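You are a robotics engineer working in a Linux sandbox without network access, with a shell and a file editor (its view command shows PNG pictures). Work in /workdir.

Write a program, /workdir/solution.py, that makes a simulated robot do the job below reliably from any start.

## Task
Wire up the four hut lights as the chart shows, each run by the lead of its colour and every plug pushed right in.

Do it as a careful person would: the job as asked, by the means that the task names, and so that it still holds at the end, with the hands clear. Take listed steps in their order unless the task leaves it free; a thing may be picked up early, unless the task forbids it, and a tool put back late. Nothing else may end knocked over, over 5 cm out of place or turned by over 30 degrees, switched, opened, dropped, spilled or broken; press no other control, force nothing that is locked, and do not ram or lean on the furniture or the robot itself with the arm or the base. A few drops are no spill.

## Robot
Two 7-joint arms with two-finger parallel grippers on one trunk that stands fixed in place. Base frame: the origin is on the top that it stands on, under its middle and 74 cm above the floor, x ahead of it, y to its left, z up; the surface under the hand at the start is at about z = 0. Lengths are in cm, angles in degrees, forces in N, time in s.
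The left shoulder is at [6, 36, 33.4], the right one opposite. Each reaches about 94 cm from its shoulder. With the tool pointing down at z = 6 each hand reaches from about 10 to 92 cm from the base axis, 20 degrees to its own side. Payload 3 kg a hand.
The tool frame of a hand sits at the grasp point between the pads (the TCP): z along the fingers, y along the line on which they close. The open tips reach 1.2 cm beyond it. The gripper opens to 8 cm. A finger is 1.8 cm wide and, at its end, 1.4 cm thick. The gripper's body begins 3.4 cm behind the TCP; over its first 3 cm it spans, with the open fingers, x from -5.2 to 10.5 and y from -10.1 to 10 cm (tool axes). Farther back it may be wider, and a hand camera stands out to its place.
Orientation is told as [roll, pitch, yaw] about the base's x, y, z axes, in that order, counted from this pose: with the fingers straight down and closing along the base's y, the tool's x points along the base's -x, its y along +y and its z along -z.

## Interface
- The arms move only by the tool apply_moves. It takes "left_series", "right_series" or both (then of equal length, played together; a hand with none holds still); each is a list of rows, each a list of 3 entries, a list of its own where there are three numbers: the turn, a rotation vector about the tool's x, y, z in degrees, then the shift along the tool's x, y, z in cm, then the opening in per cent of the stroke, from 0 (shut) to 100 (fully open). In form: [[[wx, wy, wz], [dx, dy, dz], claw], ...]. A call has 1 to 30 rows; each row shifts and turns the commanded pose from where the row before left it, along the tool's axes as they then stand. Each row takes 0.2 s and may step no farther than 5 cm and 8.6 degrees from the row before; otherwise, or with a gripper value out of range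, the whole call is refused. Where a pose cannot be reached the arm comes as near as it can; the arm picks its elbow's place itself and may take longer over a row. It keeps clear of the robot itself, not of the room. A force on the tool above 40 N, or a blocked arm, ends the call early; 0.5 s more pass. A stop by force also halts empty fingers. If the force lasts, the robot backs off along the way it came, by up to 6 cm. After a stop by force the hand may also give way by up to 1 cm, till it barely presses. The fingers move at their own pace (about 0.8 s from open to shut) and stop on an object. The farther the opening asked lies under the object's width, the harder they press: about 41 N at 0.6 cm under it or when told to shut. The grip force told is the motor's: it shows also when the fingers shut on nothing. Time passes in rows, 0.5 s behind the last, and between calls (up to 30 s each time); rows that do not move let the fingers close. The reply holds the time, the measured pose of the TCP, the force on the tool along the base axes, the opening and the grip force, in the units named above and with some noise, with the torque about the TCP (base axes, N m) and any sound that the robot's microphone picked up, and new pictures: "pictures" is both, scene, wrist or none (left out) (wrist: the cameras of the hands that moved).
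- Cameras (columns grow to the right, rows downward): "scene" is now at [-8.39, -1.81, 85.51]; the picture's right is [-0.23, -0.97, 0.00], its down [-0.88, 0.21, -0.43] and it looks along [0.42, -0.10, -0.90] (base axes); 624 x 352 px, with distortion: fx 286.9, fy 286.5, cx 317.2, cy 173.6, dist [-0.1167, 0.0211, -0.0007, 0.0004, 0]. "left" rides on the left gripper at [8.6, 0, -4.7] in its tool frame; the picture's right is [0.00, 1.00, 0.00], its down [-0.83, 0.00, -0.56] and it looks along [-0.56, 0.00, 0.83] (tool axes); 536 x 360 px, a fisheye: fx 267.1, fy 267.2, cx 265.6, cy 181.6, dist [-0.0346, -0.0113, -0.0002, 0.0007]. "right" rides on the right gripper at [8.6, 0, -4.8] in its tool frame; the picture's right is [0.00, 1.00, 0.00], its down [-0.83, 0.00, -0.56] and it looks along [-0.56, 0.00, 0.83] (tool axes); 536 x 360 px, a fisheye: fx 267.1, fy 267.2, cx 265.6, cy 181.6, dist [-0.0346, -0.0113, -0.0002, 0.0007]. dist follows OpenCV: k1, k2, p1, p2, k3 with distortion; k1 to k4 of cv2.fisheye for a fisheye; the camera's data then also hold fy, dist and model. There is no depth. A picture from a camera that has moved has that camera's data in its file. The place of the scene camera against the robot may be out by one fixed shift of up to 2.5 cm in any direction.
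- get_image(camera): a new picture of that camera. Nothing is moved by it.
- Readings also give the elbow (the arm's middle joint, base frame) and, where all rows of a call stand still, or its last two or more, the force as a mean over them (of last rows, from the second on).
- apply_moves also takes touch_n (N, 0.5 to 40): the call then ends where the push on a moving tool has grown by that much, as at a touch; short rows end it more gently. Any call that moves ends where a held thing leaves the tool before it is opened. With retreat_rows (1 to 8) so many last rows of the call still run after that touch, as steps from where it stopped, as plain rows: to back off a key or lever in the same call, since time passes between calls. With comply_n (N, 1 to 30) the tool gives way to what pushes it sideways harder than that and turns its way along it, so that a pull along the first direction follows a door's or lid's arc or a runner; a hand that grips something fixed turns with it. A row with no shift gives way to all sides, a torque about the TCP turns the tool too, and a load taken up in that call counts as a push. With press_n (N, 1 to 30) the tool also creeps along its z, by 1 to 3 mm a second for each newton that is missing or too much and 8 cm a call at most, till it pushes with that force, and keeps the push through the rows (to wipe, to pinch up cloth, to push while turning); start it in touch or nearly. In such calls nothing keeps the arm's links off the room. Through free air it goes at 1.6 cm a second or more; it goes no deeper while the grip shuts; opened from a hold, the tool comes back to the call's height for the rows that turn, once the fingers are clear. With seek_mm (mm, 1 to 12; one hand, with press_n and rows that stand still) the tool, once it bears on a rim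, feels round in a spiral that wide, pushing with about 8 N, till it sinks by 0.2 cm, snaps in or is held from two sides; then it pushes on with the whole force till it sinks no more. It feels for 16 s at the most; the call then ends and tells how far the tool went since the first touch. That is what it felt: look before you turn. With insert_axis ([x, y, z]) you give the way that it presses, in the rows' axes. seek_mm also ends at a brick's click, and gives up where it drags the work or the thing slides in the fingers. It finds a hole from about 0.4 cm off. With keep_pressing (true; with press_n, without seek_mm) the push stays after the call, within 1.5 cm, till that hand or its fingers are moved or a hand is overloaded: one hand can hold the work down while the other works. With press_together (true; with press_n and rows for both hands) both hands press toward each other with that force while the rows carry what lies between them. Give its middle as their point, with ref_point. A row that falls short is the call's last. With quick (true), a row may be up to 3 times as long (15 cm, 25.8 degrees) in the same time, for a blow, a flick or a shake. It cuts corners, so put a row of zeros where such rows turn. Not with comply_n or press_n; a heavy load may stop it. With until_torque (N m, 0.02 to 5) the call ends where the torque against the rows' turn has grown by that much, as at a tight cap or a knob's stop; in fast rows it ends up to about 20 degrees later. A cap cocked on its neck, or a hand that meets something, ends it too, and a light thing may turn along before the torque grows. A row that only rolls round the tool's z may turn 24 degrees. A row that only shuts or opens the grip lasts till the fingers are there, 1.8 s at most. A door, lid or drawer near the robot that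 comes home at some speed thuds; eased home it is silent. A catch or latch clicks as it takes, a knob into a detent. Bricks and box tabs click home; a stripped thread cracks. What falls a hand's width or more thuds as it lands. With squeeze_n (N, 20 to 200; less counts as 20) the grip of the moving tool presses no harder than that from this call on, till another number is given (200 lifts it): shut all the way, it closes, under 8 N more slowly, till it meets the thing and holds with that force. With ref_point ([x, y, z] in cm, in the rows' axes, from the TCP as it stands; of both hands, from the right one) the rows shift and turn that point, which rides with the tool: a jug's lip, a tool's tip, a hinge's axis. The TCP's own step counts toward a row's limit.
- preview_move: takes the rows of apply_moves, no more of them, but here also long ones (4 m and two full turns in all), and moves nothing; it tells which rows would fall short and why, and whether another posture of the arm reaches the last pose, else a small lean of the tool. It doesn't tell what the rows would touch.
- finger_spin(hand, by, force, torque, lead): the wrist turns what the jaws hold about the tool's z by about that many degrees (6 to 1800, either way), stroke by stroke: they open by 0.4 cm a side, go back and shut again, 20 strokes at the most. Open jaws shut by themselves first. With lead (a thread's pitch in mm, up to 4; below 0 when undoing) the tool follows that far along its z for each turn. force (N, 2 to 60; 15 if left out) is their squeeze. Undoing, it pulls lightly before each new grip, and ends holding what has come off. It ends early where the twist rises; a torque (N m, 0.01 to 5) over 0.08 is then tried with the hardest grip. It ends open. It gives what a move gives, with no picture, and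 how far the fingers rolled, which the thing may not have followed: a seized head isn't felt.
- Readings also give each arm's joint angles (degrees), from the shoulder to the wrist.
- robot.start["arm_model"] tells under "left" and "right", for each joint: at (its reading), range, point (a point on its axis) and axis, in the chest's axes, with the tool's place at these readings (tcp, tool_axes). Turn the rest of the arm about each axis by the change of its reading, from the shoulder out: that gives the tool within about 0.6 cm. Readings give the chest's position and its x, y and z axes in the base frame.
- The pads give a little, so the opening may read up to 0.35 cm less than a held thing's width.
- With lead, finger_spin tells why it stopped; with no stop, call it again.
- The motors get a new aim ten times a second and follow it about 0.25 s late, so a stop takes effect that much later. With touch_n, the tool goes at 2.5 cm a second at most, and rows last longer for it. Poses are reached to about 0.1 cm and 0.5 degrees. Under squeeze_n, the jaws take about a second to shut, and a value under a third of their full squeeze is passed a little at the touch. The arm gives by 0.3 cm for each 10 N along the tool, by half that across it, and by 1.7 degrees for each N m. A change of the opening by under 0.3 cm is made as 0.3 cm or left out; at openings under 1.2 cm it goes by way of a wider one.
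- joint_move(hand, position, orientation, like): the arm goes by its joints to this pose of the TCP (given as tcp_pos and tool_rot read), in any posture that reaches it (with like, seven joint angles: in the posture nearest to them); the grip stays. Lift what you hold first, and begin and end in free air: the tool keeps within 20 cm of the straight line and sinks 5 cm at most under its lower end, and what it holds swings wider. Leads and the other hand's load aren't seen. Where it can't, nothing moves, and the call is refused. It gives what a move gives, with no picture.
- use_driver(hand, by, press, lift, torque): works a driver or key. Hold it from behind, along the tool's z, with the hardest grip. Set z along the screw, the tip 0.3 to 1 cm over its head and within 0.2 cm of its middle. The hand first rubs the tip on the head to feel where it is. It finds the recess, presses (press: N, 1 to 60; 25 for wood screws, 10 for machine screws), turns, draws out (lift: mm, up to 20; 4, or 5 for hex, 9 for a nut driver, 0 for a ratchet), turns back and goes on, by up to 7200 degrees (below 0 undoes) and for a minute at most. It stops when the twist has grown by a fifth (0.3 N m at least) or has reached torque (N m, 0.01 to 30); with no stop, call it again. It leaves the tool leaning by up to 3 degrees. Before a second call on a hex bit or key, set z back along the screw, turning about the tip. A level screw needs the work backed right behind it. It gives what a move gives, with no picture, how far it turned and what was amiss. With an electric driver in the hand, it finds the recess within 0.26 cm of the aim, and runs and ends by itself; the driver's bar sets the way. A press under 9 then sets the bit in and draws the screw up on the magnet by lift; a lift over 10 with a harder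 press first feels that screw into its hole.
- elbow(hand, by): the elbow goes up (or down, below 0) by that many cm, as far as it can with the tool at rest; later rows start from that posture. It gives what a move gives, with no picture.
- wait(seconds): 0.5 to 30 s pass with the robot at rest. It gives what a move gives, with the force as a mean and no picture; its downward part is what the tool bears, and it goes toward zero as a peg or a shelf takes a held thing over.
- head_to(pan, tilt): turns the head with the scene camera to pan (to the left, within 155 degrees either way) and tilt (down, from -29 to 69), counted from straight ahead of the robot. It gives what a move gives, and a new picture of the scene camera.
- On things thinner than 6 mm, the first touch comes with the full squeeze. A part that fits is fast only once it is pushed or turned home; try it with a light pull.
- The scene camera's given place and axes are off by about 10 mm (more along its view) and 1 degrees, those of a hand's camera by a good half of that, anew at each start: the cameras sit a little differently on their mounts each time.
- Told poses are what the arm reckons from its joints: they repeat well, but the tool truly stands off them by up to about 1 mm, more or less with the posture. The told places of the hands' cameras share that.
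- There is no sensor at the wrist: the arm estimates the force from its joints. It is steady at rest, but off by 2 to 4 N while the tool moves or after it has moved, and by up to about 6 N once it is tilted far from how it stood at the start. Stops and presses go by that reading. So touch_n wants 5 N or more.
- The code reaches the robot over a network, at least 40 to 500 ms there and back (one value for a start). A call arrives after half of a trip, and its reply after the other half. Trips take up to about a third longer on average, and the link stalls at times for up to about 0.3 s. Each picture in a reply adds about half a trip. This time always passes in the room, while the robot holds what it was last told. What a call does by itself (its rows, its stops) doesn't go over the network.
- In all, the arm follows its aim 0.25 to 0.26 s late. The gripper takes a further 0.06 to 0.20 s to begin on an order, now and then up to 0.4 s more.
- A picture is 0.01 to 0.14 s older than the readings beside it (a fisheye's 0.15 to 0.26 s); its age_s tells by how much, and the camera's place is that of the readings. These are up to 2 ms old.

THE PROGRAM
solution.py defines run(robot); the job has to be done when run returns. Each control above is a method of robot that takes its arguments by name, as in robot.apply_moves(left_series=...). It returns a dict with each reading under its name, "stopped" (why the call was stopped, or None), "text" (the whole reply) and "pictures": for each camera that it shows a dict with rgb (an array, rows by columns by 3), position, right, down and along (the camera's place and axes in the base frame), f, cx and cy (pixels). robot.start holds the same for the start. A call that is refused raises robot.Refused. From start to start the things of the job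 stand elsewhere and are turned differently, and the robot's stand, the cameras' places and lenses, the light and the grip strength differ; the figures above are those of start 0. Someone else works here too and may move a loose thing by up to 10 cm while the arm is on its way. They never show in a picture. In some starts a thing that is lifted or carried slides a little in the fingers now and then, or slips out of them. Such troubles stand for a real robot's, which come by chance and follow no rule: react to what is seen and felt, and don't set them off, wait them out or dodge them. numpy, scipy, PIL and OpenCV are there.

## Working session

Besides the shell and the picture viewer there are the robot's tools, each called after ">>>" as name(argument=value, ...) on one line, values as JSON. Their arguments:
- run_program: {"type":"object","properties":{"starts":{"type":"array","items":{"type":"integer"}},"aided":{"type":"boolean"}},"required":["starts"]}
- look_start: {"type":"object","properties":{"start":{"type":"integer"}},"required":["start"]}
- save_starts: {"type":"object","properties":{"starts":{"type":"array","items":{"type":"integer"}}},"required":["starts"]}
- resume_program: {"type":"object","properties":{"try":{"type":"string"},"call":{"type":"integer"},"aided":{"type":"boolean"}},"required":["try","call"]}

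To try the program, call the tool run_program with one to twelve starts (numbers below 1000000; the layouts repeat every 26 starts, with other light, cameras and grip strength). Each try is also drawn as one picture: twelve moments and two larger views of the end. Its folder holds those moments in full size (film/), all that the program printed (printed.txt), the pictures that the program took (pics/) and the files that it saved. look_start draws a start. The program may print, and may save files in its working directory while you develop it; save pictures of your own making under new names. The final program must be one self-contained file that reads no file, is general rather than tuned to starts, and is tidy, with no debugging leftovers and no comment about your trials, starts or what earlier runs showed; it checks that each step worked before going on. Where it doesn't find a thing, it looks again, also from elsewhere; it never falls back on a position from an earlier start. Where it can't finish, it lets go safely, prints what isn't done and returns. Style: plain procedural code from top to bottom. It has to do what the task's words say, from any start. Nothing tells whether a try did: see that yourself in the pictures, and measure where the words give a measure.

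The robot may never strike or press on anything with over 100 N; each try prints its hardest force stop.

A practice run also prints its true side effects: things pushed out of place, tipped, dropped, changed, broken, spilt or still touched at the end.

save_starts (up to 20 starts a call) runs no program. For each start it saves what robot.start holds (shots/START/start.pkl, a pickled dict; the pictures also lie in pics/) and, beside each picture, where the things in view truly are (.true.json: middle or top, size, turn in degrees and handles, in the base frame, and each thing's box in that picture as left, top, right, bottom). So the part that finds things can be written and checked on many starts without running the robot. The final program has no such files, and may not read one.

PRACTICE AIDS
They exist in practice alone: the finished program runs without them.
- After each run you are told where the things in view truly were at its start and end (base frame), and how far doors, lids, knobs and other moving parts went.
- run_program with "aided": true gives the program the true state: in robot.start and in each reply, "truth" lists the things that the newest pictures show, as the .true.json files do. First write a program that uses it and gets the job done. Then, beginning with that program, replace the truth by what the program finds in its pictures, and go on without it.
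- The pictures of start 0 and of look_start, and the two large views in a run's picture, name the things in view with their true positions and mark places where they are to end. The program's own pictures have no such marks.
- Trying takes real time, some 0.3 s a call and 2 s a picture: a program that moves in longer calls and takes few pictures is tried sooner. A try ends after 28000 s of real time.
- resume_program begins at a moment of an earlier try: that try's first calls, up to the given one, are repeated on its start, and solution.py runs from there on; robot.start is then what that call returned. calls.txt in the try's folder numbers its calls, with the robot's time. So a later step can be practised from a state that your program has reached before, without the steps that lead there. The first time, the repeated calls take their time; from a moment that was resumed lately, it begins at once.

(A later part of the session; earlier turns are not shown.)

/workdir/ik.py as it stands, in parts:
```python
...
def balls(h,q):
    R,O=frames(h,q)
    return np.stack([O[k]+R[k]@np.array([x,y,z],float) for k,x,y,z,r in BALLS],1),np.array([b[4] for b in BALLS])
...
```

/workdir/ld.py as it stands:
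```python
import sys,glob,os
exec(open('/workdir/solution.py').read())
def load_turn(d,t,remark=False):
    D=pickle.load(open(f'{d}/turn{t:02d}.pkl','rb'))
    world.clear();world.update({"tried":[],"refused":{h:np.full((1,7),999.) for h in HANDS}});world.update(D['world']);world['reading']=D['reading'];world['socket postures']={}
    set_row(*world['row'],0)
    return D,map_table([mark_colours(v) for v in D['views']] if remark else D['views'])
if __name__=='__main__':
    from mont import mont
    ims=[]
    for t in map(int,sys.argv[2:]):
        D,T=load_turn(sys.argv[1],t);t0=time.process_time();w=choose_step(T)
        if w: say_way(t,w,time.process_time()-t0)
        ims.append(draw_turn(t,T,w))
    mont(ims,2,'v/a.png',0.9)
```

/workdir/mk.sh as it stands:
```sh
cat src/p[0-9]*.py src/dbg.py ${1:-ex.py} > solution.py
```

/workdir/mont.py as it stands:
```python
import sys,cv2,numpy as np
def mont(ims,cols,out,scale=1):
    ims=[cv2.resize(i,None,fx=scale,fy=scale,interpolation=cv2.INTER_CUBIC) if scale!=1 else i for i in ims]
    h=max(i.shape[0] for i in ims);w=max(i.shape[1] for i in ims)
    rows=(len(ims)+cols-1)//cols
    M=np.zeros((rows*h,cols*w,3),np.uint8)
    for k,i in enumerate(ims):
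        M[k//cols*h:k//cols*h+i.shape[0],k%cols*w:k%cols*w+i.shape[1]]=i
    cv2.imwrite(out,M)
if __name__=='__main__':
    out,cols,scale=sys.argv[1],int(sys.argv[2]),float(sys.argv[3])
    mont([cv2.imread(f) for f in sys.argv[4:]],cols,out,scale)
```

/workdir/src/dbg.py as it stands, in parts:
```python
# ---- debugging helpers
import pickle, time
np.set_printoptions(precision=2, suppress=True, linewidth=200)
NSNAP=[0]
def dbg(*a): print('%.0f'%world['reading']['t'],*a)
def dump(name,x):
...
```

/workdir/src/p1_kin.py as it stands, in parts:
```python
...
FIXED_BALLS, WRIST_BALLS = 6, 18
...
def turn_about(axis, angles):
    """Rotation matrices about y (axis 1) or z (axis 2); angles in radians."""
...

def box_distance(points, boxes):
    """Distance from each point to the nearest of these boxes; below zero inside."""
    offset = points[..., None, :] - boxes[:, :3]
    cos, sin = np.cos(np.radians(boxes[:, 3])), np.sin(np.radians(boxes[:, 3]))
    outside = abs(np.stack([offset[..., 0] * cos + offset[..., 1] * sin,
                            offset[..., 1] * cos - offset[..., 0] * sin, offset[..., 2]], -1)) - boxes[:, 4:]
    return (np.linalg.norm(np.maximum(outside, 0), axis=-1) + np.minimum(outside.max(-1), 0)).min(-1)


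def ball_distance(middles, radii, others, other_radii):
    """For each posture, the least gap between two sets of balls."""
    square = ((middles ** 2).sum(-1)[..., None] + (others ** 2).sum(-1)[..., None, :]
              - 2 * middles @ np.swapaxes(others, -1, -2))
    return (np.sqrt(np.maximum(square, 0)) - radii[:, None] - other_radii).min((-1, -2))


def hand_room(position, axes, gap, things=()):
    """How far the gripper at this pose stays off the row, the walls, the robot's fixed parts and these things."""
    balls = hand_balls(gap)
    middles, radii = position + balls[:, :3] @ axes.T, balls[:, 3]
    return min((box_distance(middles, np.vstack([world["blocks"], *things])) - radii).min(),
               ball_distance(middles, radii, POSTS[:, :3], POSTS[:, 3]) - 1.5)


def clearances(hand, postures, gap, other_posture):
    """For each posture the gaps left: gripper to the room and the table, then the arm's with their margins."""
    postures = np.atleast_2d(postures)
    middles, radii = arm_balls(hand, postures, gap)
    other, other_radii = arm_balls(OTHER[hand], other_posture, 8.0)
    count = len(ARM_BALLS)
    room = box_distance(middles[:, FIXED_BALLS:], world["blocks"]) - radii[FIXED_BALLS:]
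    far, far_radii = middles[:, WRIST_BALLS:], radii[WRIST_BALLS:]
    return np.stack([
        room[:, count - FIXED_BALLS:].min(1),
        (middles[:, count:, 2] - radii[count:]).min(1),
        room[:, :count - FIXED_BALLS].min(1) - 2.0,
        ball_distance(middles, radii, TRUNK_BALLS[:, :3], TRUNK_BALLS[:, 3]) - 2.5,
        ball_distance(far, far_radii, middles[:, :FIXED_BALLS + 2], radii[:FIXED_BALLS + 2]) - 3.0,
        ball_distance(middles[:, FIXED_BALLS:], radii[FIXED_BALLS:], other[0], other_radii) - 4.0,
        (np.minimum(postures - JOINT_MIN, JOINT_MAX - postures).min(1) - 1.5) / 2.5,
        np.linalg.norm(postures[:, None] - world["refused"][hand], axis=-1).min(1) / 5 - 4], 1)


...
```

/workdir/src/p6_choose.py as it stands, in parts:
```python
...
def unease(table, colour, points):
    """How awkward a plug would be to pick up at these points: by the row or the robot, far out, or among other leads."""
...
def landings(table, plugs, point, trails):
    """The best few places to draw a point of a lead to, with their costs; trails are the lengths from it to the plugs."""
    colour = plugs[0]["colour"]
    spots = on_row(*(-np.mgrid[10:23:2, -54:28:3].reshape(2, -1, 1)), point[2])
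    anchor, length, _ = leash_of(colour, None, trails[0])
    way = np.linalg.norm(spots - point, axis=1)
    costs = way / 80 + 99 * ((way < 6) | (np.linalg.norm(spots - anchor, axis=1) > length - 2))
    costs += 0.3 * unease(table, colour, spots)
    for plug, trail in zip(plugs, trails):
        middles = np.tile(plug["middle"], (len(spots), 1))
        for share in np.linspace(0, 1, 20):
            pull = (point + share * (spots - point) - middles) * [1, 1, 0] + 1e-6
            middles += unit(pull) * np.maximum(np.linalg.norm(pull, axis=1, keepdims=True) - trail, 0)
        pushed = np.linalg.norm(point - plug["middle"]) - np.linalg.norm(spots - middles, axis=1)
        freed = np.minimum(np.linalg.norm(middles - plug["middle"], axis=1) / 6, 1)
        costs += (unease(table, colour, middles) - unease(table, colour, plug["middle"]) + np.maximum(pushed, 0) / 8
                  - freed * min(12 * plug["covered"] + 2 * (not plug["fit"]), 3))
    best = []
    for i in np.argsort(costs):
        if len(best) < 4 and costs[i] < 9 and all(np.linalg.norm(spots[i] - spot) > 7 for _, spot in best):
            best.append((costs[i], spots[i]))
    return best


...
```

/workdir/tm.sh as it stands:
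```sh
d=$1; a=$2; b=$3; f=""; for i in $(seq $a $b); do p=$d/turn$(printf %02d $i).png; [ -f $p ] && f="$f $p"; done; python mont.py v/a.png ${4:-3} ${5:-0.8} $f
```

View /workdir/v/a.png

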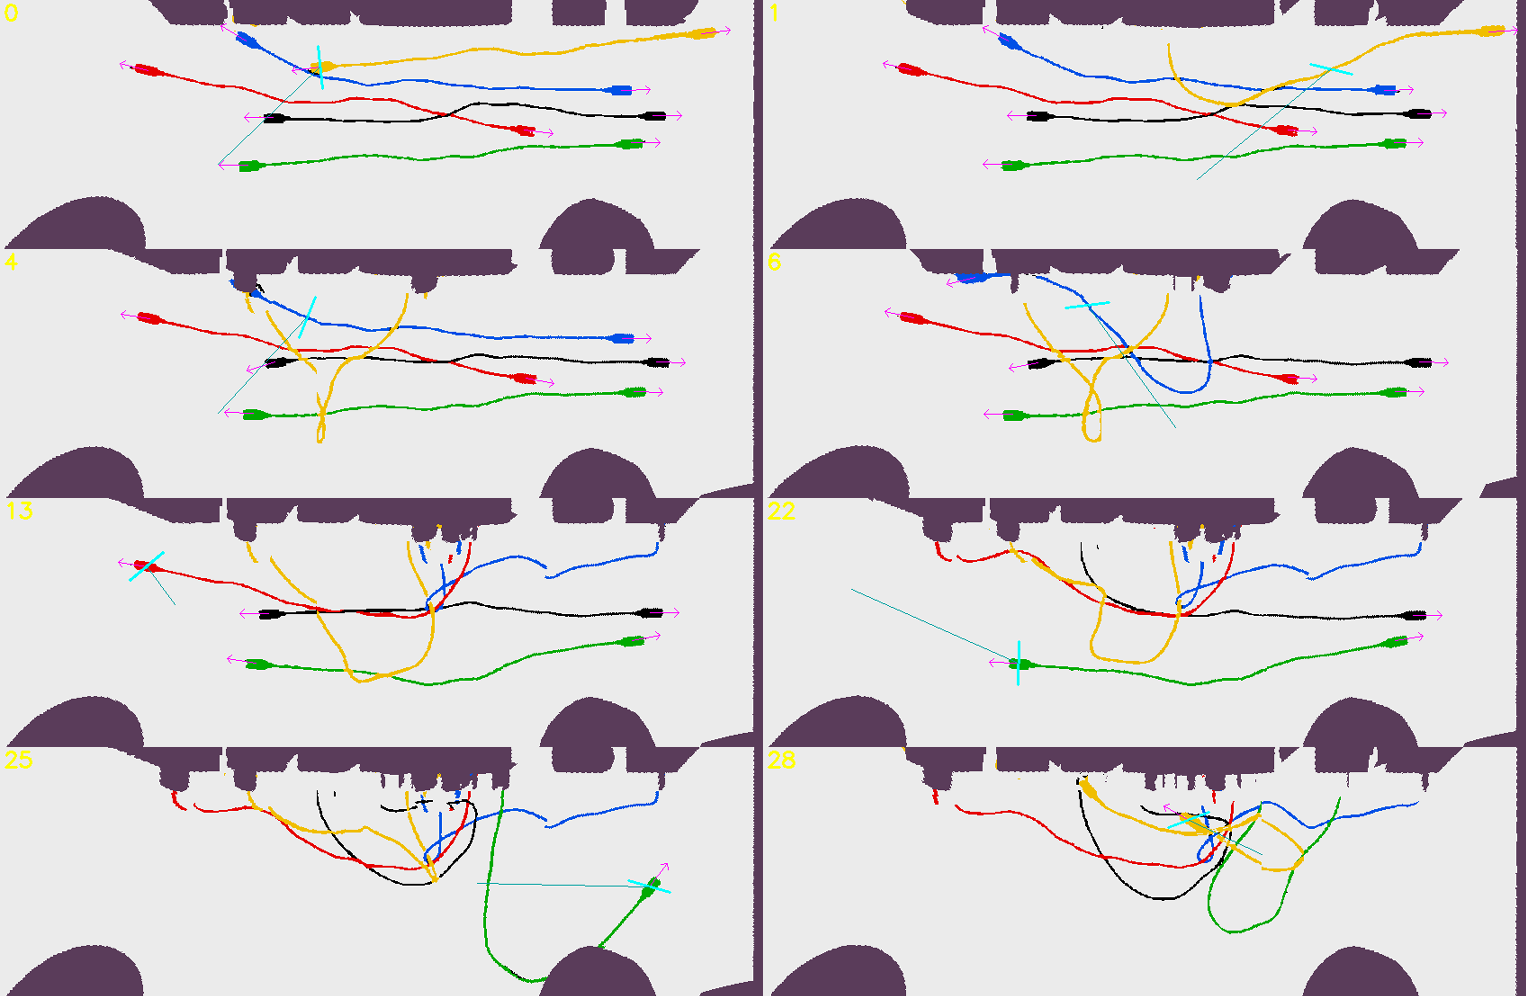

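```bash
cd /workdir && python - <<'E'
s=open('/workdir/src/p6_choose.py').read()
s=s.replace('''    costs += 0.3 * unease(table, colour, spots)
''','''    others = np.array([other["middle"] for other in table["plugs"] if other["colour"] != colour]).reshape(-1, 3)
    costs += 0.3 * unease(table, colour, spots)
''')
s=s.replace('''                  - freed * min(12 * plug["covered"] + 2 * (not plug["fit"]), 3))
''','''                  - freed * min(12 * plug["covered"] + 2 * (not plug["fit"]), 3))
        apart = np.linalg.norm(np.linspace(spots, middles, 25)[:, :, None] - others, axis=-1).min(0)
        costs += np.maximum(1 - apart / (4 if trail else 8), 0).sum(1)
''')
open('/workdir/src/p6_choose.py','w').write(s)
E
sh mk.sh; OMP_NUM_THREADS=1 python -m cProfile -s cumtime ld.py runs/013_start0 0 1 25 | head -40 | cut -c1-150; OMP_NUM_THREADS=1 python ld.py runs/013_start6 0 1; cat dry.py | head -30
```

```text
76 TURN 0 yellow [33.1  2.3] 97 right tow plug [33.1  2.3] to [25.7 22.5] turn 0 tilt 8 tips 0.33 cost -1.94 cpu 7.9
115 TURN 1 yellow [ 38.1 -54. ] -86 left tow cord [ 33.1 -32.6] to [23.7  4.5] turn 50 tilt 8 tips -0.05 cost -1.08 cpu 10.5
1181 TURN 25 green [ 23.1 -43.4] -37 right tow plug [ 23.1 -43.4] to [ 23.6 -19.5] turn -160 tilt 30 tips 0.33 cost 1.57 cpu 6.0
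         3783277 function calls (3765040 primitive calls) in 27.468 seconds

   Ordered by: cumulative time

   ncalls  tottime  percall  cumtime  percall filename:lineno(function)
    531/1    0.028    0.000   27.478   27.478 {built-in method builtins.exec}
        1    0.055    0.055   27.478   27.478 ld.py:1(<module>)
        3    0.041    0.014   24.516    8.172 <string>:1106(choose_step)
      920    0.178    0.000   18.058    0.020 <string>:192(clearances)
     7470    0.018    0.000   13.474    0.002 <string>:1063(with_postures)
      284    0.089    0.000   12.601    0.044 <string>:211(good_postures)
     3068    3.522    0.001   11.460    0.004 <string>:168(box_distance)
   111774    9.240    0.000    9.240    0.000 {method 'reduce' of 'numpy.ufunc' objects}
        3    0.000    0.000    6.416    2.139 <string>:1082(with_route)
        9    0.003    0.000    6.415    0.713 <string>:313(plan_travel)
       25    0.003    0.000    6.338    0.254 <string>:260(plan_path)
     4894    5.555    0.001    6.246    0.001 <string>:177(ball_distance)
      487    0.008    0.000    6.070    0.012 <string>:264(room)
      462    0.012    0.000    6.061    0.013 <string>:268(lack)
      176    0.008    0.000    5.992    0.034 <string>:1049(drop_of)
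       25    0.032    0.001    5.318    0.213 <string>:243(bend_path)
      224    0.001    0.000    5.160    0.023 <string>:286(<lambda>)
     7030    0.012    0.000    4.791    0.001 {method 'max' of 'numpy.ndarray' objects}
     7030    0.005    0.000    4.779    0.001 _methods.py:41(_amax)
    69599    0.255    0.000    4.387    0.000 <string>:1028(towing_ideas)
    81988    0.957    0.000    4.328    0.000 _linalg.py:2623(norm)
      532    1.075    0.002    3.353    0.006 <string>:989(landings)
        3    0.001    0.000    2.126    0.709 ld.py:3(load_turn)
        3    0.048    0.016    2.120    0.707 <string>:796(map_table)
       73    0.006    0.000    1.913    0.026 __init__.py:1(<module>)
       15    0.107    0.007    1.549    0.103 <string>:828(find_plugs)
       27    0.001    0.000    1.157    0.043 <string>:814(plug_near)
       27    0.015    0.001    1.079    0.040 <string>:728(fit_plug)
       60    0.002    0.000    1.065    0.018 _util.py:684(inner)
       60    0.008    0.000    1.063    0.018 least_squares.py:266(least_squares)
      238    0.011    0.000    0.977    0.004 <string>:273(straight)
       60    0.001    0.000    0.911    0.015 trf.py:113(trf)
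78 TURN 0 yellow [35.4  2.1] 94 right tow plug [35.4  2.1] to [19.4 13.5] turn 90 tilt -12 tips 0.33 cost -1.07 cpu 2.9
98 TURN 1 yellow [35.4  2. ] 101 right tow plug [35.4  2. ] to [19.4 13.5] turn -90 tilt 8 tips 0.33 cost -1.15 cpu 2.4
import sys,os
from fake import Fake
G={};exec(open('solution.py').read(),G)
os.chdir('/tmp')
for n in sys.argv[1:]:
    r=Fake(int(n),G);G['run'](r);print('moves',r.n,r.r['t'])
```

```bash
cd /workdir && python - <<'E'
s=open('/workdir/src/p1_kin.py').read()
i=s.index('def box_distance');j=s.index('def hand_room')
s=s[:i]+'''def box_distance(points, boxes):
    """Distance from each point to the nearest of these boxes; below zero inside."""
    axes = turn_about(2, np.radians(-boxes[:, 3]))
    local = np.float32(axes) @ np.float32(points).reshape(-1, 3).T - np.float32(axes @ boxes[:, :3, None])
    outside = abs(local) - np.float32(boxes[:, 4:, None])
    distances = np.sqrt((np.maximum(outside, 0) ** 2).sum(1)) + np.minimum(outside.max(1), 0)
    return distances.min(0).reshape(points.shape[:-1])


def ball_distance(middles, radii, others, other_radii):
    """For each posture, the least gap between two sets of balls."""
    middles, others = np.float32(middles), np.float32(others)
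    square = ((middles ** 2).sum(-1)[..., None, :] + (others ** 2).sum(-1)[..., None]
              - 2 * others @ np.swapaxes(middles, -1, -2))
    return ((np.sqrt(abs(square)) - np.float32(other_radii)[:, None]).min(-2) - radii).min(-1)


'''+s[j:]
s=s.replace("ball_distance(middles[:, FIXED_BALLS:], radii[FIXED_BALLS:], other[0], other_radii) - 4.0","ball_distance(middles[:, FIXED_BALLS:], radii[FIXED_BALLS:], other[0, ::2], other_radii[::2]) - 4.0") if 0 else s
open('/workdir/src/p1_kin.py','w').write(s)
E
sh mk.sh; OMP_NUM_THREADS=1 python -m cProfile -s tottime ld.py runs/013_start0 0 1 25 | head -18 | cut -c1-150; cat fake.py | head -50
```

```text
76 TURN 0 yellow [33.1  2.3] 97 right tow plug [33.1  2.3] to [25.7 22.5] turn 0 tilt 8 tips 0.33 cost -1.94 cpu 3.9
115 TURN 1 yellow [ 38.1 -54. ] -86 left tow cord [ 33.1 -32.6] to [23.7  4.5] turn 50 tilt 8 tips -0.05 cost -1.08 cpu 4.2
1181 TURN 25 green [ 23.1 -43.4] -37 right tow plug [ 23.1 -43.4] to [ 23.6 -19.5] turn -160 tilt 30 tips 0.33 cost 1.57 cpu 2.0
         3776979 function calls (3758740 primitive calls) in 13.311 seconds

   Ordered by: internal time

   ncalls  tottime  percall  cumtime  percall filename:lineno(function)
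   116839    2.750    0.000    2.750    0.000 {method 'reduce' of 'numpy.ufunc' objects}
     4912    1.788    0.000    3.123    0.001 <string>:177(ball_distance)
      532    0.922    0.002    2.867    0.005 <string>:990(landings)
     3074    0.847    0.000    1.102    0.000 <string>:168(box_distance)
    78947    0.496    0.000    1.873    0.000 _linalg.py:2623(norm)
     5097    0.346    0.000    0.475    0.000 <string>:473(to_pixels)
    69599    0.226    0.000    3.755    0.000 <string>:1029(towing_ideas)
   152553    0.202    0.000    0.202    0.000 {built-in method builtins.abs}
     1852    0.200    0.000    0.614    0.000 <string>:146(arm_balls)
    24639    0.194    0.000    0.215    0.000 <string>:99(turn_about)
"""Kinematic stand-in for the robot, for dry runs of the planner."""
import pickle,numpy as np
from scipy.spatial.transform import Rotation
class Fake:
    class Refused(Exception): pass
    def __init__(s,n,G):
        s.start=pickle.load(open(f'/workdir/shots/{n}/start.pkl','rb'));s.r=dict(s.start);s.G=G;s.n=0
    def set(s,h,q):
        a,o=s.G['link_frames'](h,q);s.r=dict(s.r)
        s.r[h+'_joint angles']=np.round(q,1).tolist();s.r[h+'_tcp_pos']=o[0,6].round(2).tolist();s.r[h+'_tool_rot']=Rotation.from_matrix(a[0,6]@s.G["TOOL_DOWN"]).as_euler("xyz",degrees=True).round(1).tolist()
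    def joint_move(s,hand,position,orientation,like):
        s.r['t']+=abs(np.array(like)-s.r[hand+'_joint angles']).max()/60+.7;s.set(hand,np.array(like));s.n+=1;return s.r
    def apply_moves(s,**k):
        for h in ('left','right'):
            if h+'_series' in k:
                p,R=s.G['tool_pose'](h)
                for w,d,g in k[h+'_series']:
                    p=p+R@d;R=R@Rotation.from_rotvec(w,degrees=True).as_matrix()
                    q=s.G['postures_for'](h,p,R,.5)
                    if len(q): s.set(h,q[np.linalg.norm(q-s.r[h+'_joint angles'],axis=1).argmin()])
                s.r[h+'_finger_gap']=g*.08
        return s.r
    def wait(s,seconds): return s.r
    def head_to(s,**k): return s.r
    def get_image(s,camera): return s.r
```

```bash
cd /workdir && python -m pyflakes solution.py 2>&1 | head
```

```text
python3.13: No module named pyflakes
```

>>> run_program(starts=[0,6,11,2])

```text
start 0: the program ran to its end; ended at 1924 s after 1141 calls; force stops 2, the hardest at 40 N; side effects: none; picture: runs/015_start0/film.png
truly, at the start (base frame, cm): black lead middle [26.6, -17.6, 0.3]; black plug middle [26.1, 8.9, 0.7], turned 180.0 degrees; black plug middle [26.4, -44.0, 0.7], turned -1.0 degrees; yellow lead middle [35.3, -24.1, 0.3]; yellow plug middle [33.1, 2.4, 0.7], turned 3.0 degrees; yellow plug middle [37.6, -50.7, 0.7], turned -173.0 degrees; blue lead middle [31.3, -12.9, 0.3]; blue plug middle [36.8, 12.6, 0.7], turned 157.0 degrees; blue plug middle [29.9, -39.5, 0.7], turned -21.0 degrees; red lead middle [28.5, 0.0, 0.3]; red plug middle [32.7, 26.2, 0.7], turned -26.0 degrees; red plug middle [24.4, -26.2, 0.7], turned 178.0 degrees; green lead middle [21.1, -14.3, 0.3]; green plug middle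 [19.6, 12.3, 0.7], turned -2.0 degrees; green plug middle [22.6, -40.8, 0.7], turned -171.0 degrees; wiring chart middle [60.2, -7.2, 13.3], turned -85.0 degrees
truly, at the end (base frame, cm): black lead middle [25.4, -5.6, 1.5]; black plug middle [35.7, -6.5, 0.7], turned 55.0 degrees; black plug middle [38.0, -5.6, 2.6], turned 91.0 degrees; yellow lead middle [23.7, -4.2, 1.2]; yellow plug middle [21.0, 14.7, 0.8], turned 75.0 degrees; yellow plug middle [38.1, -9.4, 2.5], turned 62.0 degrees; blue lead middle [29.7, -25.5, 1.6]; blue plug middle [38.1, -13.4, 2.7], turned -93.0 degrees; blue plug middle [38.1, -43.5, 2.6], turned -36.0 degrees; red lead middle [19.6, -5.5, 1.9]; red plug middle [18.5, 7.6, 0.8], turned -10.0 degrees; red plug middle [38.0, -17.4, 2.6], turned 83.0 degrees; green lead middle [32.7, 10.2, 2.5]; green plug middle [17.6, 10.5, 0.7], turned -9.0 degrees
re
1705 shares {'cells': np.float64(0.59), '1': np.float64(0.76), 'blue hut': np.float64(0.98), '2': np.float64(0.92), '3': np.float64(0.88)}
1705 TURN 39 green [33.   6.2] 0 right tow cord [30.4  1.6] to [23.5 16.4] turn 123 tilt 8 tips -0.05 cost -2.82 cpu 0.7
1717 shut 0.14 short 0.09 [30.51  1.49  1.35] [0.5 2.3 3.8]
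1739 shares {'cells': np.float64(0.59), '1': np.float64(0.75), 'blue hut': np.float64(1.0), '2': np.float64(0.95), '3': np.float64(0.69)}
1739 TURN 40 green [31.1 21.6] -108 right tow cord [33.4 25.7] to [21.5 16.4] turn 117 tilt 8 tips -0.05 cost -3.05 cpu 1.1
1755 shut 0.18 short 0.08 [33.24 25.71  1.33] [ 0.7  1.8 -0.1]
1775 shares {'cells': np.float64(0.6), '1': np.float64(0.79), 'blue hut': np.float64(0.95), '2': np.float64(0.88), '3': np.float64(0.82)}
1775 TURN 41 green [38.4  5.4] 0 left tow cord [32.7 11.4] to [29.5 40.4] turn -29 tilt 8 tips -0.05 cost 0.84 cpu 6.3
1797 SETBACK it no longer lies there
1811 shares {'cells': np.float64(0.55), '1': np.float64(0.83), 'blue hut': np.float64(0.94), '2': np.float64(0.86), '3': np.float64(0.8)}
1811 TURN 42 black [ 29.5 -17.7] 0 left tow cord [ 26.4 -13.7] to [27.5  7.4] turn 131 tilt 8 tips -0.05 cost -0.11 cpu 0.6
1826 stop left stopped in row 5 (left hand): the force on the tool changed by as much as was asked; the commanded pose now lies on the row's line, as far along as th
1827 shut 0.19 short 0.16 [ 26.52 -13.92   1.4 ] [-0.5 -0.1  0.2]
1834 stop left stopped in row 3 (left hand): the force on the tool changed by as much as was asked; the commanded pose now lies on the row's line, as far along as th
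1852 shares {'cells': np.float64(0.62), '1': np.float64(0.77), 'blue hut': np.float64(0.97), '2': np.float64(0.94), '3': np.float64(0.78)}
1852 TURN 43 black [17.4  8.3] 0 left tow cord [23.6 -2.9] to [ 21.6 -10.6] turn 108 tilt 8 tips -0.05 cost -0.92 cpu 0.7
1866 stop left stopped in row 5 (left hand): the force on the tool changed by as much as was asked; the commanded pose now lies on the row's line, as far along as th
1868 shut 0.19 short 0.13 [23.61 -3.07  1.38] [-0.4  0.4 -0.6]
1892 shares {'cells': np.float64(0.62), '1': np.float64(0.76), 'blue hut': np.float64(1.0), '2': np.float64(0.99), '3': np.float64(0.98)}
1892 TURN 44 black [18.4  9.7] 0 left tow cord [23.8 -0.2] to [ 23.6 -19.6] turn 157 tilt 8 tips -0.05 cost -0.23 cpu 1.0
1907 shut 0.19 short 0.14 [23.86 -0.25  1.38] [-1.1 -0.7  3.2]
seated 5 missing {'yellow hut', 'IN', '4', 'green hut', 'red hut'} turns 44 tried 35

start 6: the program ran to its end; ended at 1843 s after 1112 calls; force stops 7, the hardest at 40 N; side effects: none; picture: runs/015_start6/film.png
truly, at the start (base frame, cm): black lead middle [27.8, -18.6, 0.3]; black plug middle [28.2, 8.0, 0.7], turned -2.0 degrees; black plug middle [27.4, -45.2, 0.7], turned 180.0 degrees; yellow lead middle [34.6, -23.6, 0.3]; yellow plug middle [35.4, 2.2, 0.7], turned -168.0 degrees; yellow plug middle [32.2, -49.6, 0.7], turned 4.0 degrees; blue lead middle [33.6, -10.5, 0.3]; blue plug middle [32.1, 16.1, 0.7], turned -176.0 degrees; blue plug middle [35.1, -37.0, 0.7], turned 3.0 degrees; red lead middle [22.7, -6.4, 0.3]; red plug middle [22.5, 20.2, 0.7], turned -7.0 degrees; red plug middle [23.1, -33.1, 0.7], turned -9.0 degrees; green lead middle [20.4, -21.1, 0.3]; green plug middle [18.8, 5.5, 0.7], turned -2.0 degrees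; green plug middle [22.1, -47.7, 0.7], turned -170.0 degrees; wiring chart middle [61.1, -11.7, 13.3], turned -92.0 degrees
truly, at the end (base frame, cm): black lead middle [31.6, -6.6, 2.1]; black plug middle [38.1, 2.0, 2.6], turned 94.0 degrees; black plug middle [38.1, -5.5, 2.6], turned 86.0 degrees; yellow lead middle [27.8, 0.3, 1.3]; yellow plug middle [38.0, 11.0, 2.5], turned -107.0 degrees; yellow plug middle [38.1, -9.5, 2.5], turned 83.0 degrees; blue lead middle [31.6, -22.0, 2.1]; blue plug middle [38.0, -13.4, 2.5], turned 94.0 degrees; blue plug middle [38.0, -43.3, 2.6], turned -87.0 degrees; red lead middle [32.0, -0.1, 2.8]; red plug middle [32.9, -5.4, 0.7], turned -177.0 degrees; red plug middle [38.1, 19.9, 2.6], turned -87.0 degrees; green lead middle [24.3, -26.8, 1.0]; green plug middle [38.1, -21.5, 2.6], turned 90.0 degrees; green plug middle [38.1, -33.5, 2.6], turned 80.0 degrees
 [17.4 13.4] turn 131 tilt -12 tips -0.05 cost 2.20 cpu 0.3
1680 SETBACK it no longer lies there
1696 shares {'cells': np.float64(0.71), 'IN': np.float64(0.59), 'yellow hut': np.float64(0.68), '1': np.float64(0.76), 'blue hut': np.float64(0.97), '2': np.float64(0.95), 'red hut': np.float64(1.0), 'green hut': np.float64(1.0), '4': np.float64(1.0)}
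1696 TURN 41 red [32.5 -8.2] -91 right tow cord [29.4  1. ] to [23.4 13.4] turn 162 tilt 8 tips -0.05 cost 0.19 cpu 0.2
1708 stop right stopped in row 5 (right hand): the force on the tool changed by as much as was asked; the commanded pose now lies on the row's line, as far along as t
1710 shut 0.0 short 0.09 [29.36  0.85  1.33] [-3.   1.7  0.1]
1710 SETBACK the fingers did not get it
1728 shares {'cells': np.float64(0.66), 'IN': np.float64(0.69), 'yellow hut': np.float64(0.72), '1': np.float64(0.76), 'blue hut': np.float64(1.0), '2': np.float64(0.92), 'red hut': np.float64(1.0), 'green hut': np.float64(1.0), '4': np.float64(1.0)}
1728 TURN 42 red [32.5 -8.4] -97 left tow cord [29.  -1.9] to [ 17.4 -10.6] turn 179 tilt 8 tips -0.05 cost 0.94 cpu 0.3
1734 refused right [ 24. -28.  19. 113.   7.  66.  21.] [  0. -60.   0. 110.   0.  60.   0.] [ 2.3 59.9  4.2 15.3 30.2 26.7 15. ]
1754 shut 0.0 short 0.10 [28.96 -1.97  1.34] [-0.2  1.   0.8]
1754 SETBACK the fingers did not get it
1774 shares {'cells': np.float64(0.63), 'IN': np.float64(0.49), 'yellow hut': np.float64(0.78), '1': np.float64(0.74), 'blue hut': np.float64(1.0), '2': np.float64(0.9), 'red hut': np.float64(0.92), 'green hut': np.float64(0.97), '4': np.float64(1.0)}
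1774 TURN 43 red [32.9 -5.5] 83 right tow cord [29.5  4.2] to [21.4 13.4] turn -17 tilt 8 tips -0.05 cost 4.67 cpu 0.2
1799 stop right stopped in row 5 (right hand): the force on the tool changed by as much as was asked; the commanded pose now lies on the row's line, as far along as t
1800 shut 0.0 short 0.11 [29.47  4.03  1.35] [-1.   0.3  0. ]
1800 SETBACK the fingers did not get it
1815 shares {'cells': np.float64(0.63), 'IN': np.float64(0.64), 'yellow hut': np.float64(0.82), '1': np.float64(0.74), 'blue hut': np.float64(0.98), '2': np.float64(0.94), 'red hut': np.float64(0.98), 'green hut': np.float64(1.0), '4': np.float64(0.99)}
1815 TURN 44 red [33.1 -5.5] 83 right tow cord [31.2  7.8] to [17.4 19.4] turn 173 tilt -12 tips -0.05 cost 4.56 cpu 0.7
1831 shut 0.0 short 0.10 [31.19  7.54  1.41] [-2.2 -0.1 -0.7]
1831 SETBACK the fingers did not get it
seated 9 missing {'3'} turns 44 tried 33

start 11: the program ran to its end; ended at 1022 s after 527 calls; force stops 0; side effects: none; picture: runs/015_start11/film.png
truly, at the start (base frame, cm): black lead middle [27.7, -19.5, 0.3]; black plug middle [28.1, 7.1, 0.7], turned -2.0 degrees; black plug middle [27.3, -46.1, 0.7], turned 180.0 degrees; yellow lead middle [37.1, -9.4, 0.3]; yellow plug middle [37.0, 17.2, 0.7], turned -17.0 degrees; yellow plug middle [37.1, -36.0, 0.7], turned -121.0 degrees; blue lead middle [34.5, -18.4, 0.3]; blue plug middle [35.7, 8.2, 0.7], turned -21.0 degrees; blue plug middle [33.1, -45.0, 0.7], turned -50.0 degrees; red lead middle [22.6, -1.1, 0.3]; red plug middle [28.4, 24.9, 0.7], turned -31.0 degrees; red plug middle [16.8, -27.0, 0.7], turned 44.0 degrees; green lead middle [19.2, -12.1, 0.3]; green plug middle [22.0, 14.4, 0.7], turned -13.0 degrees; green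 plug middle [16.5, -38.6, 0.7], turned -179.0 degrees; wiring chart middle [58.3, -8.7, 13.3], turned -92.0 degrees
truly, at the end (base frame, cm): black lead middle [32.1, -9.0, 1.3]; black plug middle [38.1, 2.0, 2.6], turned -96.0 degrees; black plug middle [38.1, -5.5, 2.6], turned 90.0 degrees; yellow lead middle [29.6, -6.5, 1.3]; yellow plug middle [38.1, 11.0, 2.6], turned 91.0 degrees; yellow plug middle [37.9, -9.6, 2.5], turned -68.0 degrees; blue lead middle [30.0, -23.4, 1.8]; blue plug middle [38.1, -13.5, 2.6], turned -90.0 degrees; blue plug middle [38.1, -43.5, 2.6], turned -92.0 degrees; red lead middle [29.2, -0.7, 0.9]; red plug middle [38.1, 20.0, 2.6], turned -91.0 degrees; red plug middle [38.1, -17.5, 2.6], turned -97.0 degrees; green lead middle [26.7, -22.1, 1.2]; green plug middle [38.1, -21.5, 2.6], turned 88.0 degrees; green plug middle [38.1, -33.5, 2.7], turned 104.0 degrees
gain, or is held from two sides; the commanded pose is now the measured one
834 seek green hut [-0.18 -0.04  0.03] 1.25 [-4.4 -2.7 -0.6] [': [0.76, -0.02, -0.04]', 'heard: snap']
852 shares {'cells': np.float64(0.68), 'IN': np.float64(0.63), 'yellow hut': np.float64(0.84), '1': np.float64(0.76), 'red hut': np.float64(1.0), '3': np.float64(0.83), 'green hut': np.float64(1.0)}
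852 TURN 15 green [23.6 12.4] 83 right 4 turn 0 tilt 12 tips 0.33 cost 1.43 cpu 0.8
867 hover fit [ 0.    0.07 -0.  ] 1 0.92
874 shut 1.22 short 0.09 [23.64 12.08  1.7 ] [0.5 0.1 3.5]
889 stop right stopped in row 3 (right hand): it sank and bears again, or is held from two sides; the commanded pose is now the measured one
889 seek 4 [ 0.03 -0.04  0.02] 1.22 [ 0.1  1.4 -1.4] ['ch: [0.79, 0.03, 0.03]', 'heard: snap']
896 follow off right [ 41.4  -2.6  -0.3 143.9  20.5  62.2  27.7] 0
909 shares {'cells': np.float64(0.63), 'IN': np.float64(0.61), 'yellow hut': np.float64(0.7), '1': np.float64(0.52), 'red hut': np.float64(0.86), '3': np.float64(0.79), 'green hut': np.float64(1.0), '4': np.float64(0.94)}
909 TURN 16 blue [24.3 10.5] 105 right 2 turn 0 tilt 12 tips 0.33 cost 1.99 cpu 0.2
917 hover fit [-0.09 -0.   -0.11] 11 0.93
924 shut 1.22 short 0.06 [24.31 10.09  1.71] [ 1.3 -0.4  2.3]
939 stop right stopped in row 3 (right hand): it sank and bears again, or is held from two sides; the commanded pose is now the measured one
939 seek 2 [ 0.05 -0.02  0.02] 1.22 [ 1.6  0.4 -0.7] ['uch: [0.82, 0.0, 0.08]', 'heard: snap']
958 shares {'cells': np.float64(0.61), 'IN': np.float64(0.62), 'yellow hut': np.float64(0.89), '1': np.float64(0.64), '2': np.float64(0.9), 'red hut': np.float64(1.0), '3': np.float64(0.88), 'green hut': np.float64(1.0), '4': np.float64(0.86)}
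958 TURN 17 blue [ 30.4 -39.9] -59 left blue hut turn 0 tilt 30 tips 0.12 cost 2.34 cpu 0.4
977 hover fit [0. 0. 0.] 0 0.98
984 shut 1.22 short 0.07 [ 29.99 -39.31   1.68] [-0.4 -2.6  0.2]
999 stop left stopped in row 3 (left hand): it sank and bears again, or is held from two sides; the commanded pose is now the measured one
999 seek blue hut [-0.16  0.04  0.04] 1.25 [-3.  -2.1  0.9] ['ch: [0.83, 0.04, 0.05]', 'heard: snap']
1017 shares {'cells': np.float64(0.7), 'IN': np.float64(0.61), 'yellow hut': np.float64(0.8), '1': np.float64(0.62), 'blue hut': np.float64(0.99), '2': np.float64(0.95), 'red hut': np.float64(1.0), '3': np.float64(0.74), 'green hut': np.float64(1.0), '4': np.float64(0.94)}
seated 10 missing set() turns 18 tried 8

start 2: the program ran to its end; ended at 1607 s after 822 calls; force stops 1, the hardest at 40 N; side effects: none; picture: runs/015_start2/film.png
truly, at the start (base frame, cm): black lead middle [26.0, -22.2, 0.3]; black plug middle [26.5, 4.4, 0.7], turned -2.0 degrees; black plug middle [25.7, -48.9, 0.7], turned 180.0 degrees; yellow lead middle [33.2, -19.6, 0.3]; yellow plug middle [32.0, 6.7, 0.7], turned 16.0 degrees; yellow plug middle [35.7, -45.8, 0.7], turned -163.0 degrees; blue lead middle [35.8, -0.4, 0.3]; blue plug middle [35.5, 26.2, 0.7], turned -8.0 degrees; blue plug middle [37.6, -26.9, 0.7], turned -34.0 degrees; red lead middle [30.9, -9.7, 0.4]; red plug middle [24.7, 16.1, 0.7], turned -166.0 degrees; red plug middle [36.6, -35.5, 0.7], turned 7.0 degrees; green lead middle [32.1, -7.5, 0.3]; green plug middle [33.1, 19.1, 0.7], turned -5.0 degrees; green plug middle [31.8, -34.1, 0.7], turned -169.0 degrees; wiring chart middle [59.6, -21.2, 13.3], turned -90.0 degrees
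truly, at the end (base frame, cm): black lead middle [33.3, -11.0, 1.7]; black plug middle [38.1, 2.0, 2.6], turned 79.0 degrees; black plug middle [38.0, -5.5, 2.6], turned -94.0 degrees; yellow lead middle [31.1, -4.2, 1.7]; yellow plug middle [38.1, 10.9, 2.6], turned -85.0 degrees; yellow plug middle [38.1, -9.5, 2.5], turned -77.0 degrees; blue lead middle [32.7, -22.0, 2.3]; blue plug middle [38.1, -13.5, 2.6], turned 91.0 degrees; blue plug middle [38.1, -43.4, 2.6], turned 87.0 degrees; red lead middle [33.1, -3.0, 1.9]; red plug middle [37.9, 19.8, 2.6], turned -92.0 degrees; red plug middle [38.1, -17.5, 2.5], turned -90.0 degrees; green lead middle [31.3, -19.5, 1.1]; green plug middle [38.1, -21.5, 2.6], turned 90.0 degrees; green plug middle [38.1, -33.5, 2.6], turned -89.0 degrees
(0.71), 'red hut': np.float64(1.0), '3': np.float64(0.64), 'green hut': np.float64(0.97), '4': np.float64(0.86)}
1436 no route for blue right blue hut [ 18.11 -10.45   0.7 ] -169 30
1436 TURN 27 blue [ 17.9 -10.5] -169 left tow plug [ 17.9 -10.5] to [ 23.5 -16.5] turn 0 tilt 8 tips 0.33 cost 3.08 cpu 1.4
1443 hover fit [-0.05 -0.07 -0.08] 1 0.93
1450 shut 1.24 short 0.05 [ 17.98 -10.5    1.69] [ 0.   0.9 -0.4]
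1478 shares {'cells': np.float64(0.69), 'IN': np.float64(0.64), 'yellow hut': np.float64(0.75), '1': np.float64(0.68), 'red hut': np.float64(0.85), '3': np.float64(0.66), 'green hut': np.float64(1.0), '4': np.float64(0.89)}
1478 TURN 28 blue [30.9 30.1] 100 right 2 turn 20 tilt 12 tips 0.12 cost 3.79 cpu 0.8
1496 hover fit [-0.01  0.01  0.03] 0 0.95
1503 shut 1.24 short 0.07 [31.05 29.66  1.5 ] [1.9 0.9 0.4]
1519 stop right stopped in row 3 (right hand): it sank and bears again, or is held from two sides; the commanded pose is now the measured one
1519 seek 2 [-0.06 -0.   -0.06] 1.24 [ 3.1 -0.2  1. ] ['ch: [0.97, 0.0, -0.03]', 'heard: snap']
1538 shares {'cells': np.float64(0.59), 'IN': np.float64(0.66), 'yellow hut': np.float64(0.71), '1': np.float64(0.67), '2': np.float64(0.74), 'red hut': np.float64(0.85), '3': np.float64(0.59), 'green hut': np.float64(0.98), '4': np.float64(0.87)}
1538 no route for blue right blue hut [ 22.01 -15.83   0.7 ] -133 30
1538 no route for blue right blue hut [ 22.01 -15.83   0.7 ] -153 30
1538 no route for blue right blue hut [ 22.01 -15.83   0.7 ] -113 30
1538 no route for blue right blue hut [ 22.01 -15.83   0.7 ] -93 30
1538 TURN 29 blue [ 21.9 -16. ] -133 left blue hut turn 0 tilt 30 tips 0.12 cost 4.28 cpu 5.9
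1549 refused right [ 21. -36.  14. 141.   9.  68.  24.] [  0. -66.   0. 125.   0.  62.   0.] [ 2.1 40.3  3.1 18.2 20.8 31.5 12.6]
1564 hover fit [0.11 0.01 0.33] 0 0.84
1570 shut 1.21 short 0.06 [ 22.45 -15.46   1.8 ] [1.3 0.2 0. ]
1586 stop left stopped in row 3 (left hand): the force on the tool passed its limit at 40 N (the readings are from after the stop); the commanded pose is now the mea
1586 seek blue hut [-0.21  0.01  0.11] 1.19 [-0.7  0.  -2. ] ['ch: [0.88, 0.07, 0.09]', 'heard: snap']
1602 shares {'cells': np.float64(0.7), 'IN': np.float64(0.68), 'yellow hut': np.float64(0.63), '1': np.float64(0.72), 'blue hut': np.float64(0.95), '2': np.float64(0.89), 'red hut': np.float64(0.98), '3': np.float64(0.49), 'green hut': np.float64(1.0), '4': np.float64(0.86)}
seated 10 missing set() turns 30 tried 19
```

```bash
cd /workdir; sed -i "s/^def dbg(\*a): print('%.0f'%world\['reading'\]\['t'\],\*a)/def dbg(*a): print('%.0f'%world['reading']['t'],*a,file=open('log.txt','a') if os.path.exists('..\/..\/runs') or 1 and os.getcwd()!='\/workdir' else None)/; s/^import pickle, time/import pickle, time, os/" src/dbg.py; grep -n "def dbg" src/dbg.py; cat > lg.sh <<'E'
f=$1/log.txt; [ -f $f ] || f=$1/printed.txt
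grep -v "stop .* \(the force on the tool changed\|it sank and bears\)" $f | sed 's/array(//g; s/np.float64//g; s/  */ /g' | grep -E "${2:-TURN|SETBACK|came|passed its|stopped}" | cut -c1-${3:-150}
E
sh lg.sh runs/015_start0 | head -48; sh tm.sh runs/015_start0 0 17 3 0.7
```

```text
7:def dbg(*a): print('%.0f'%world['reading']['t'],*a,file=open('log.txt','a') if os.path.exists('../../runs') or 1 and os.getcwd()!='/workdir' else None)
68 TURN 0 yellow [33. 2.2] 95 right tow plug [33. 2.2] to [27.5 22.4] turn -20 tilt 8 tips 0.33 cost -1.54 cpu 2.2
116 TURN 1 blue [36.8 12.8] 64 right tow cord [34.1 6.7] to [19.5 19.4] turn 179 tilt -12 tips -0.05 cost -0.03 cpu 1.2
156 TURN 2 black [26.1 8.9] 89 right cells turn 0 tilt 12 tips 0.33 cost 1.31 cpu 1.8
199 TURN 3 red [32.8 26.3] 78 right tow plug [32.8 26.3] to [29.5 31.4] turn -40 tilt 30 tips 0.33 cost 0.81 cpu 1.4
234 TURN 4 red [ 25.5 -21.2] -94 left 3 turn 0 tilt 12 tips 0.33 cost 0.98 cpu 1.0
281 TURN 5 yellow [ 35.7 -30.2] -63 left tow cord [ 33.4 -24.6] to [ 23.6 -31.6] turn -134 tilt 8 tips -0.05 cost 1.05 cpu 1.2
323 TURN 6 yellow [27. 12.1] 71 left yellow hut turn 0 tilt 30 tips 0.33 cost 1.23 cpu 0.8
370 TURN 7 yellow [ 29.3 -33.2] -48 left 1 turn 0 tilt 12 tips 0.33 cost 1.16 cpu 0.9
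404 TURN 8 green [19.9 12. ] 102 right tow plug [19.9 12. ] to [29.5 34.4] turn 0 tilt 8 tips 0.33 cost 1.32 cpu 0.9
446 TURN 9 blue [23.6 -4.5] -107 left tow plug [23.6 -4.5] to [ 25.6 -25.6] turn 0 tilt 8 tips 0.33 cost 0.94 cpu 1.6
466 stop left stopped in row 1 (left hand): the force on the tool passed its limit at 40 N (the readings are from after the stop); the commanded pose 
466 SETBACK the fingers did not get it
483 TURN 10 black [ 29.2 -38. ] -78 left IN turn 20 tilt 12 tips 0.12 cost 1.36 cpu 0.7
523 TURN 11 blue [22.8 -5.2] -114 left tow plug [22.8 -5.2] to [ 29.6 -31.6] turn 0 tilt -12 tips 0.33 cost 1.01 cpu 0.9
559 came out cells
559 TURN 12 black [ 28.7 -15.7] 66 left cells turn 0 tilt 30 tips 0.33 cost 1.51 cpu 0.6
609 TURN 13 red [26.8 20.4] 108 right tow plug [26.8 20.4] to [21.5 16.4] turn 40 tilt 8 tips 0.33 cost 2.21 cpu 0.8
650 TURN 14 red [20.8 18.8] 123 left red hut turn 0 tilt 30 tips 0.12 cost 1.57 cpu 0.5
701 TURN 15 blue [31.6 20.4] 94 left tow plug [31.6 20.4] to [27.5 25.4] turn -40 tilt 30 tips 0.33 cost 2.22 cpu 0.8
720 stop left stopped in row 1 (left hand): the force on the tool passed its limit at 40 N (the readings are from after the stop); the commanded pose 
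720 SETBACK the fingers did not get it
740 TURN 16 blue [ 27. -30.4] -78 left blue hut turn 0 tilt 30 tips 0.12 cost 2.75 cpu 0.5
780 TURN 17 blue [28.3 5.3] 89 right 2 turn 0 tilt 12 tips 0.33 cost 1.76 cpu 2.7
854 SETBACK it did not go in
874 came out red hut
874 TURN 18 blue [29.5 2.6] 0 left tow cord [ 28.9 -27.9] to [ 27.6 -37.6] turn -43 tilt 8 tips -0.05 cost 2.64 cpu 3.7
919 TURN 19 red [ 38.3 -16. ] 87 left tow cord [ 33. -23.5] to [19.5 4.4] turn 104 tilt -12 tips -0.05 cost -0.68 cpu 1.1
953 TURN 20 blue [31.1 -5.1] 94 left tow plug [31.1 -5.1] to [ 17.6 -13.6] turn -160 tilt 8 tips 0.33 cost 1.31 cpu 0.5
995 came out yellow hut
995 TURN 21 yellow [32.6 1.6] 20 right tow plug [32.6 1.6] to [25.5 4.4] turn 0 tilt 8 tips 0.33 cost 0.71 cpu 0.6
1014 SETBACK it did not come up
1029 TURN 22 yellow [32.8 1.8] 18 right tow cord [20.6 -5.4] to [17.5 13.4] turn -158 tilt 8 tips -0.05 cost 0.34 cpu 0.7
1067 TURN 23 yellow [30.3 13. ] -30 left yellow hut turn 20 tilt 30 tips 0.33 cost 1.66 cpu 0.5
1116 TURN 24 red [27.5 11.4] 42 left red hut turn 0 tilt 30 tips 0.33 cost 1.30 cpu 0.7
1134 SETBACK it did not come up
1152 TURN 25 blue [19.2 0.3] 138 left 2 turn 0 tilt 30 tips 0.33 cost 1.73 cpu 6.8
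1225 came out yellow hut
1225 TURN 26 green [32.6 28.4] 99 right tow plug [32.6 28.4] to [25.5 22.4] turn -180 tilt 8 tips 0.33 cost 2.07 cpu 0.9
1276 TURN 27 green [ 28.5 -22.8] -90 right green hut turn 0 tilt 30 tips 0.33 cost 1.80 cpu 0.5
1333 SETBACK it did not go in
1359 TURN 28 green [ 33.5 -28.1] -139 left tow plug [ 33.5 -28.1] to [ 27.6 -25.6] turn -20 tilt -12 tips 0.33 cost 1.33 cpu 0.7
1375 SETBACK it no longer lies there
1389 TURN 29 red [25. 3.4] 154 left red hut turn 0 tilt 30 tips 0.12 cost 1.85 cpu 0.3
1398 SETBACK it does not lie as it did
1415 TURN 30 red [25. 3.3] 139 left tow plug [25. 3.3] to [21.5 -1.6] turn 0 tilt 8 tips 0.33 cost 2.28 cpu 0.2
1457 TURN 31 red [21.1 -1.1] 160 right red hut turn 0 tilt 30 tips 0.12 cost 1.83 cpu 0.3
1470 SETBACK it does not lie as it did
1484 TURN 32 red [21.1 -0.8] 164 right tow plug [21.1 -0.8] to [21.5 7.4] turn 0 tilt 8 tips 0.33 cost 2.47 cpu 0.3
```

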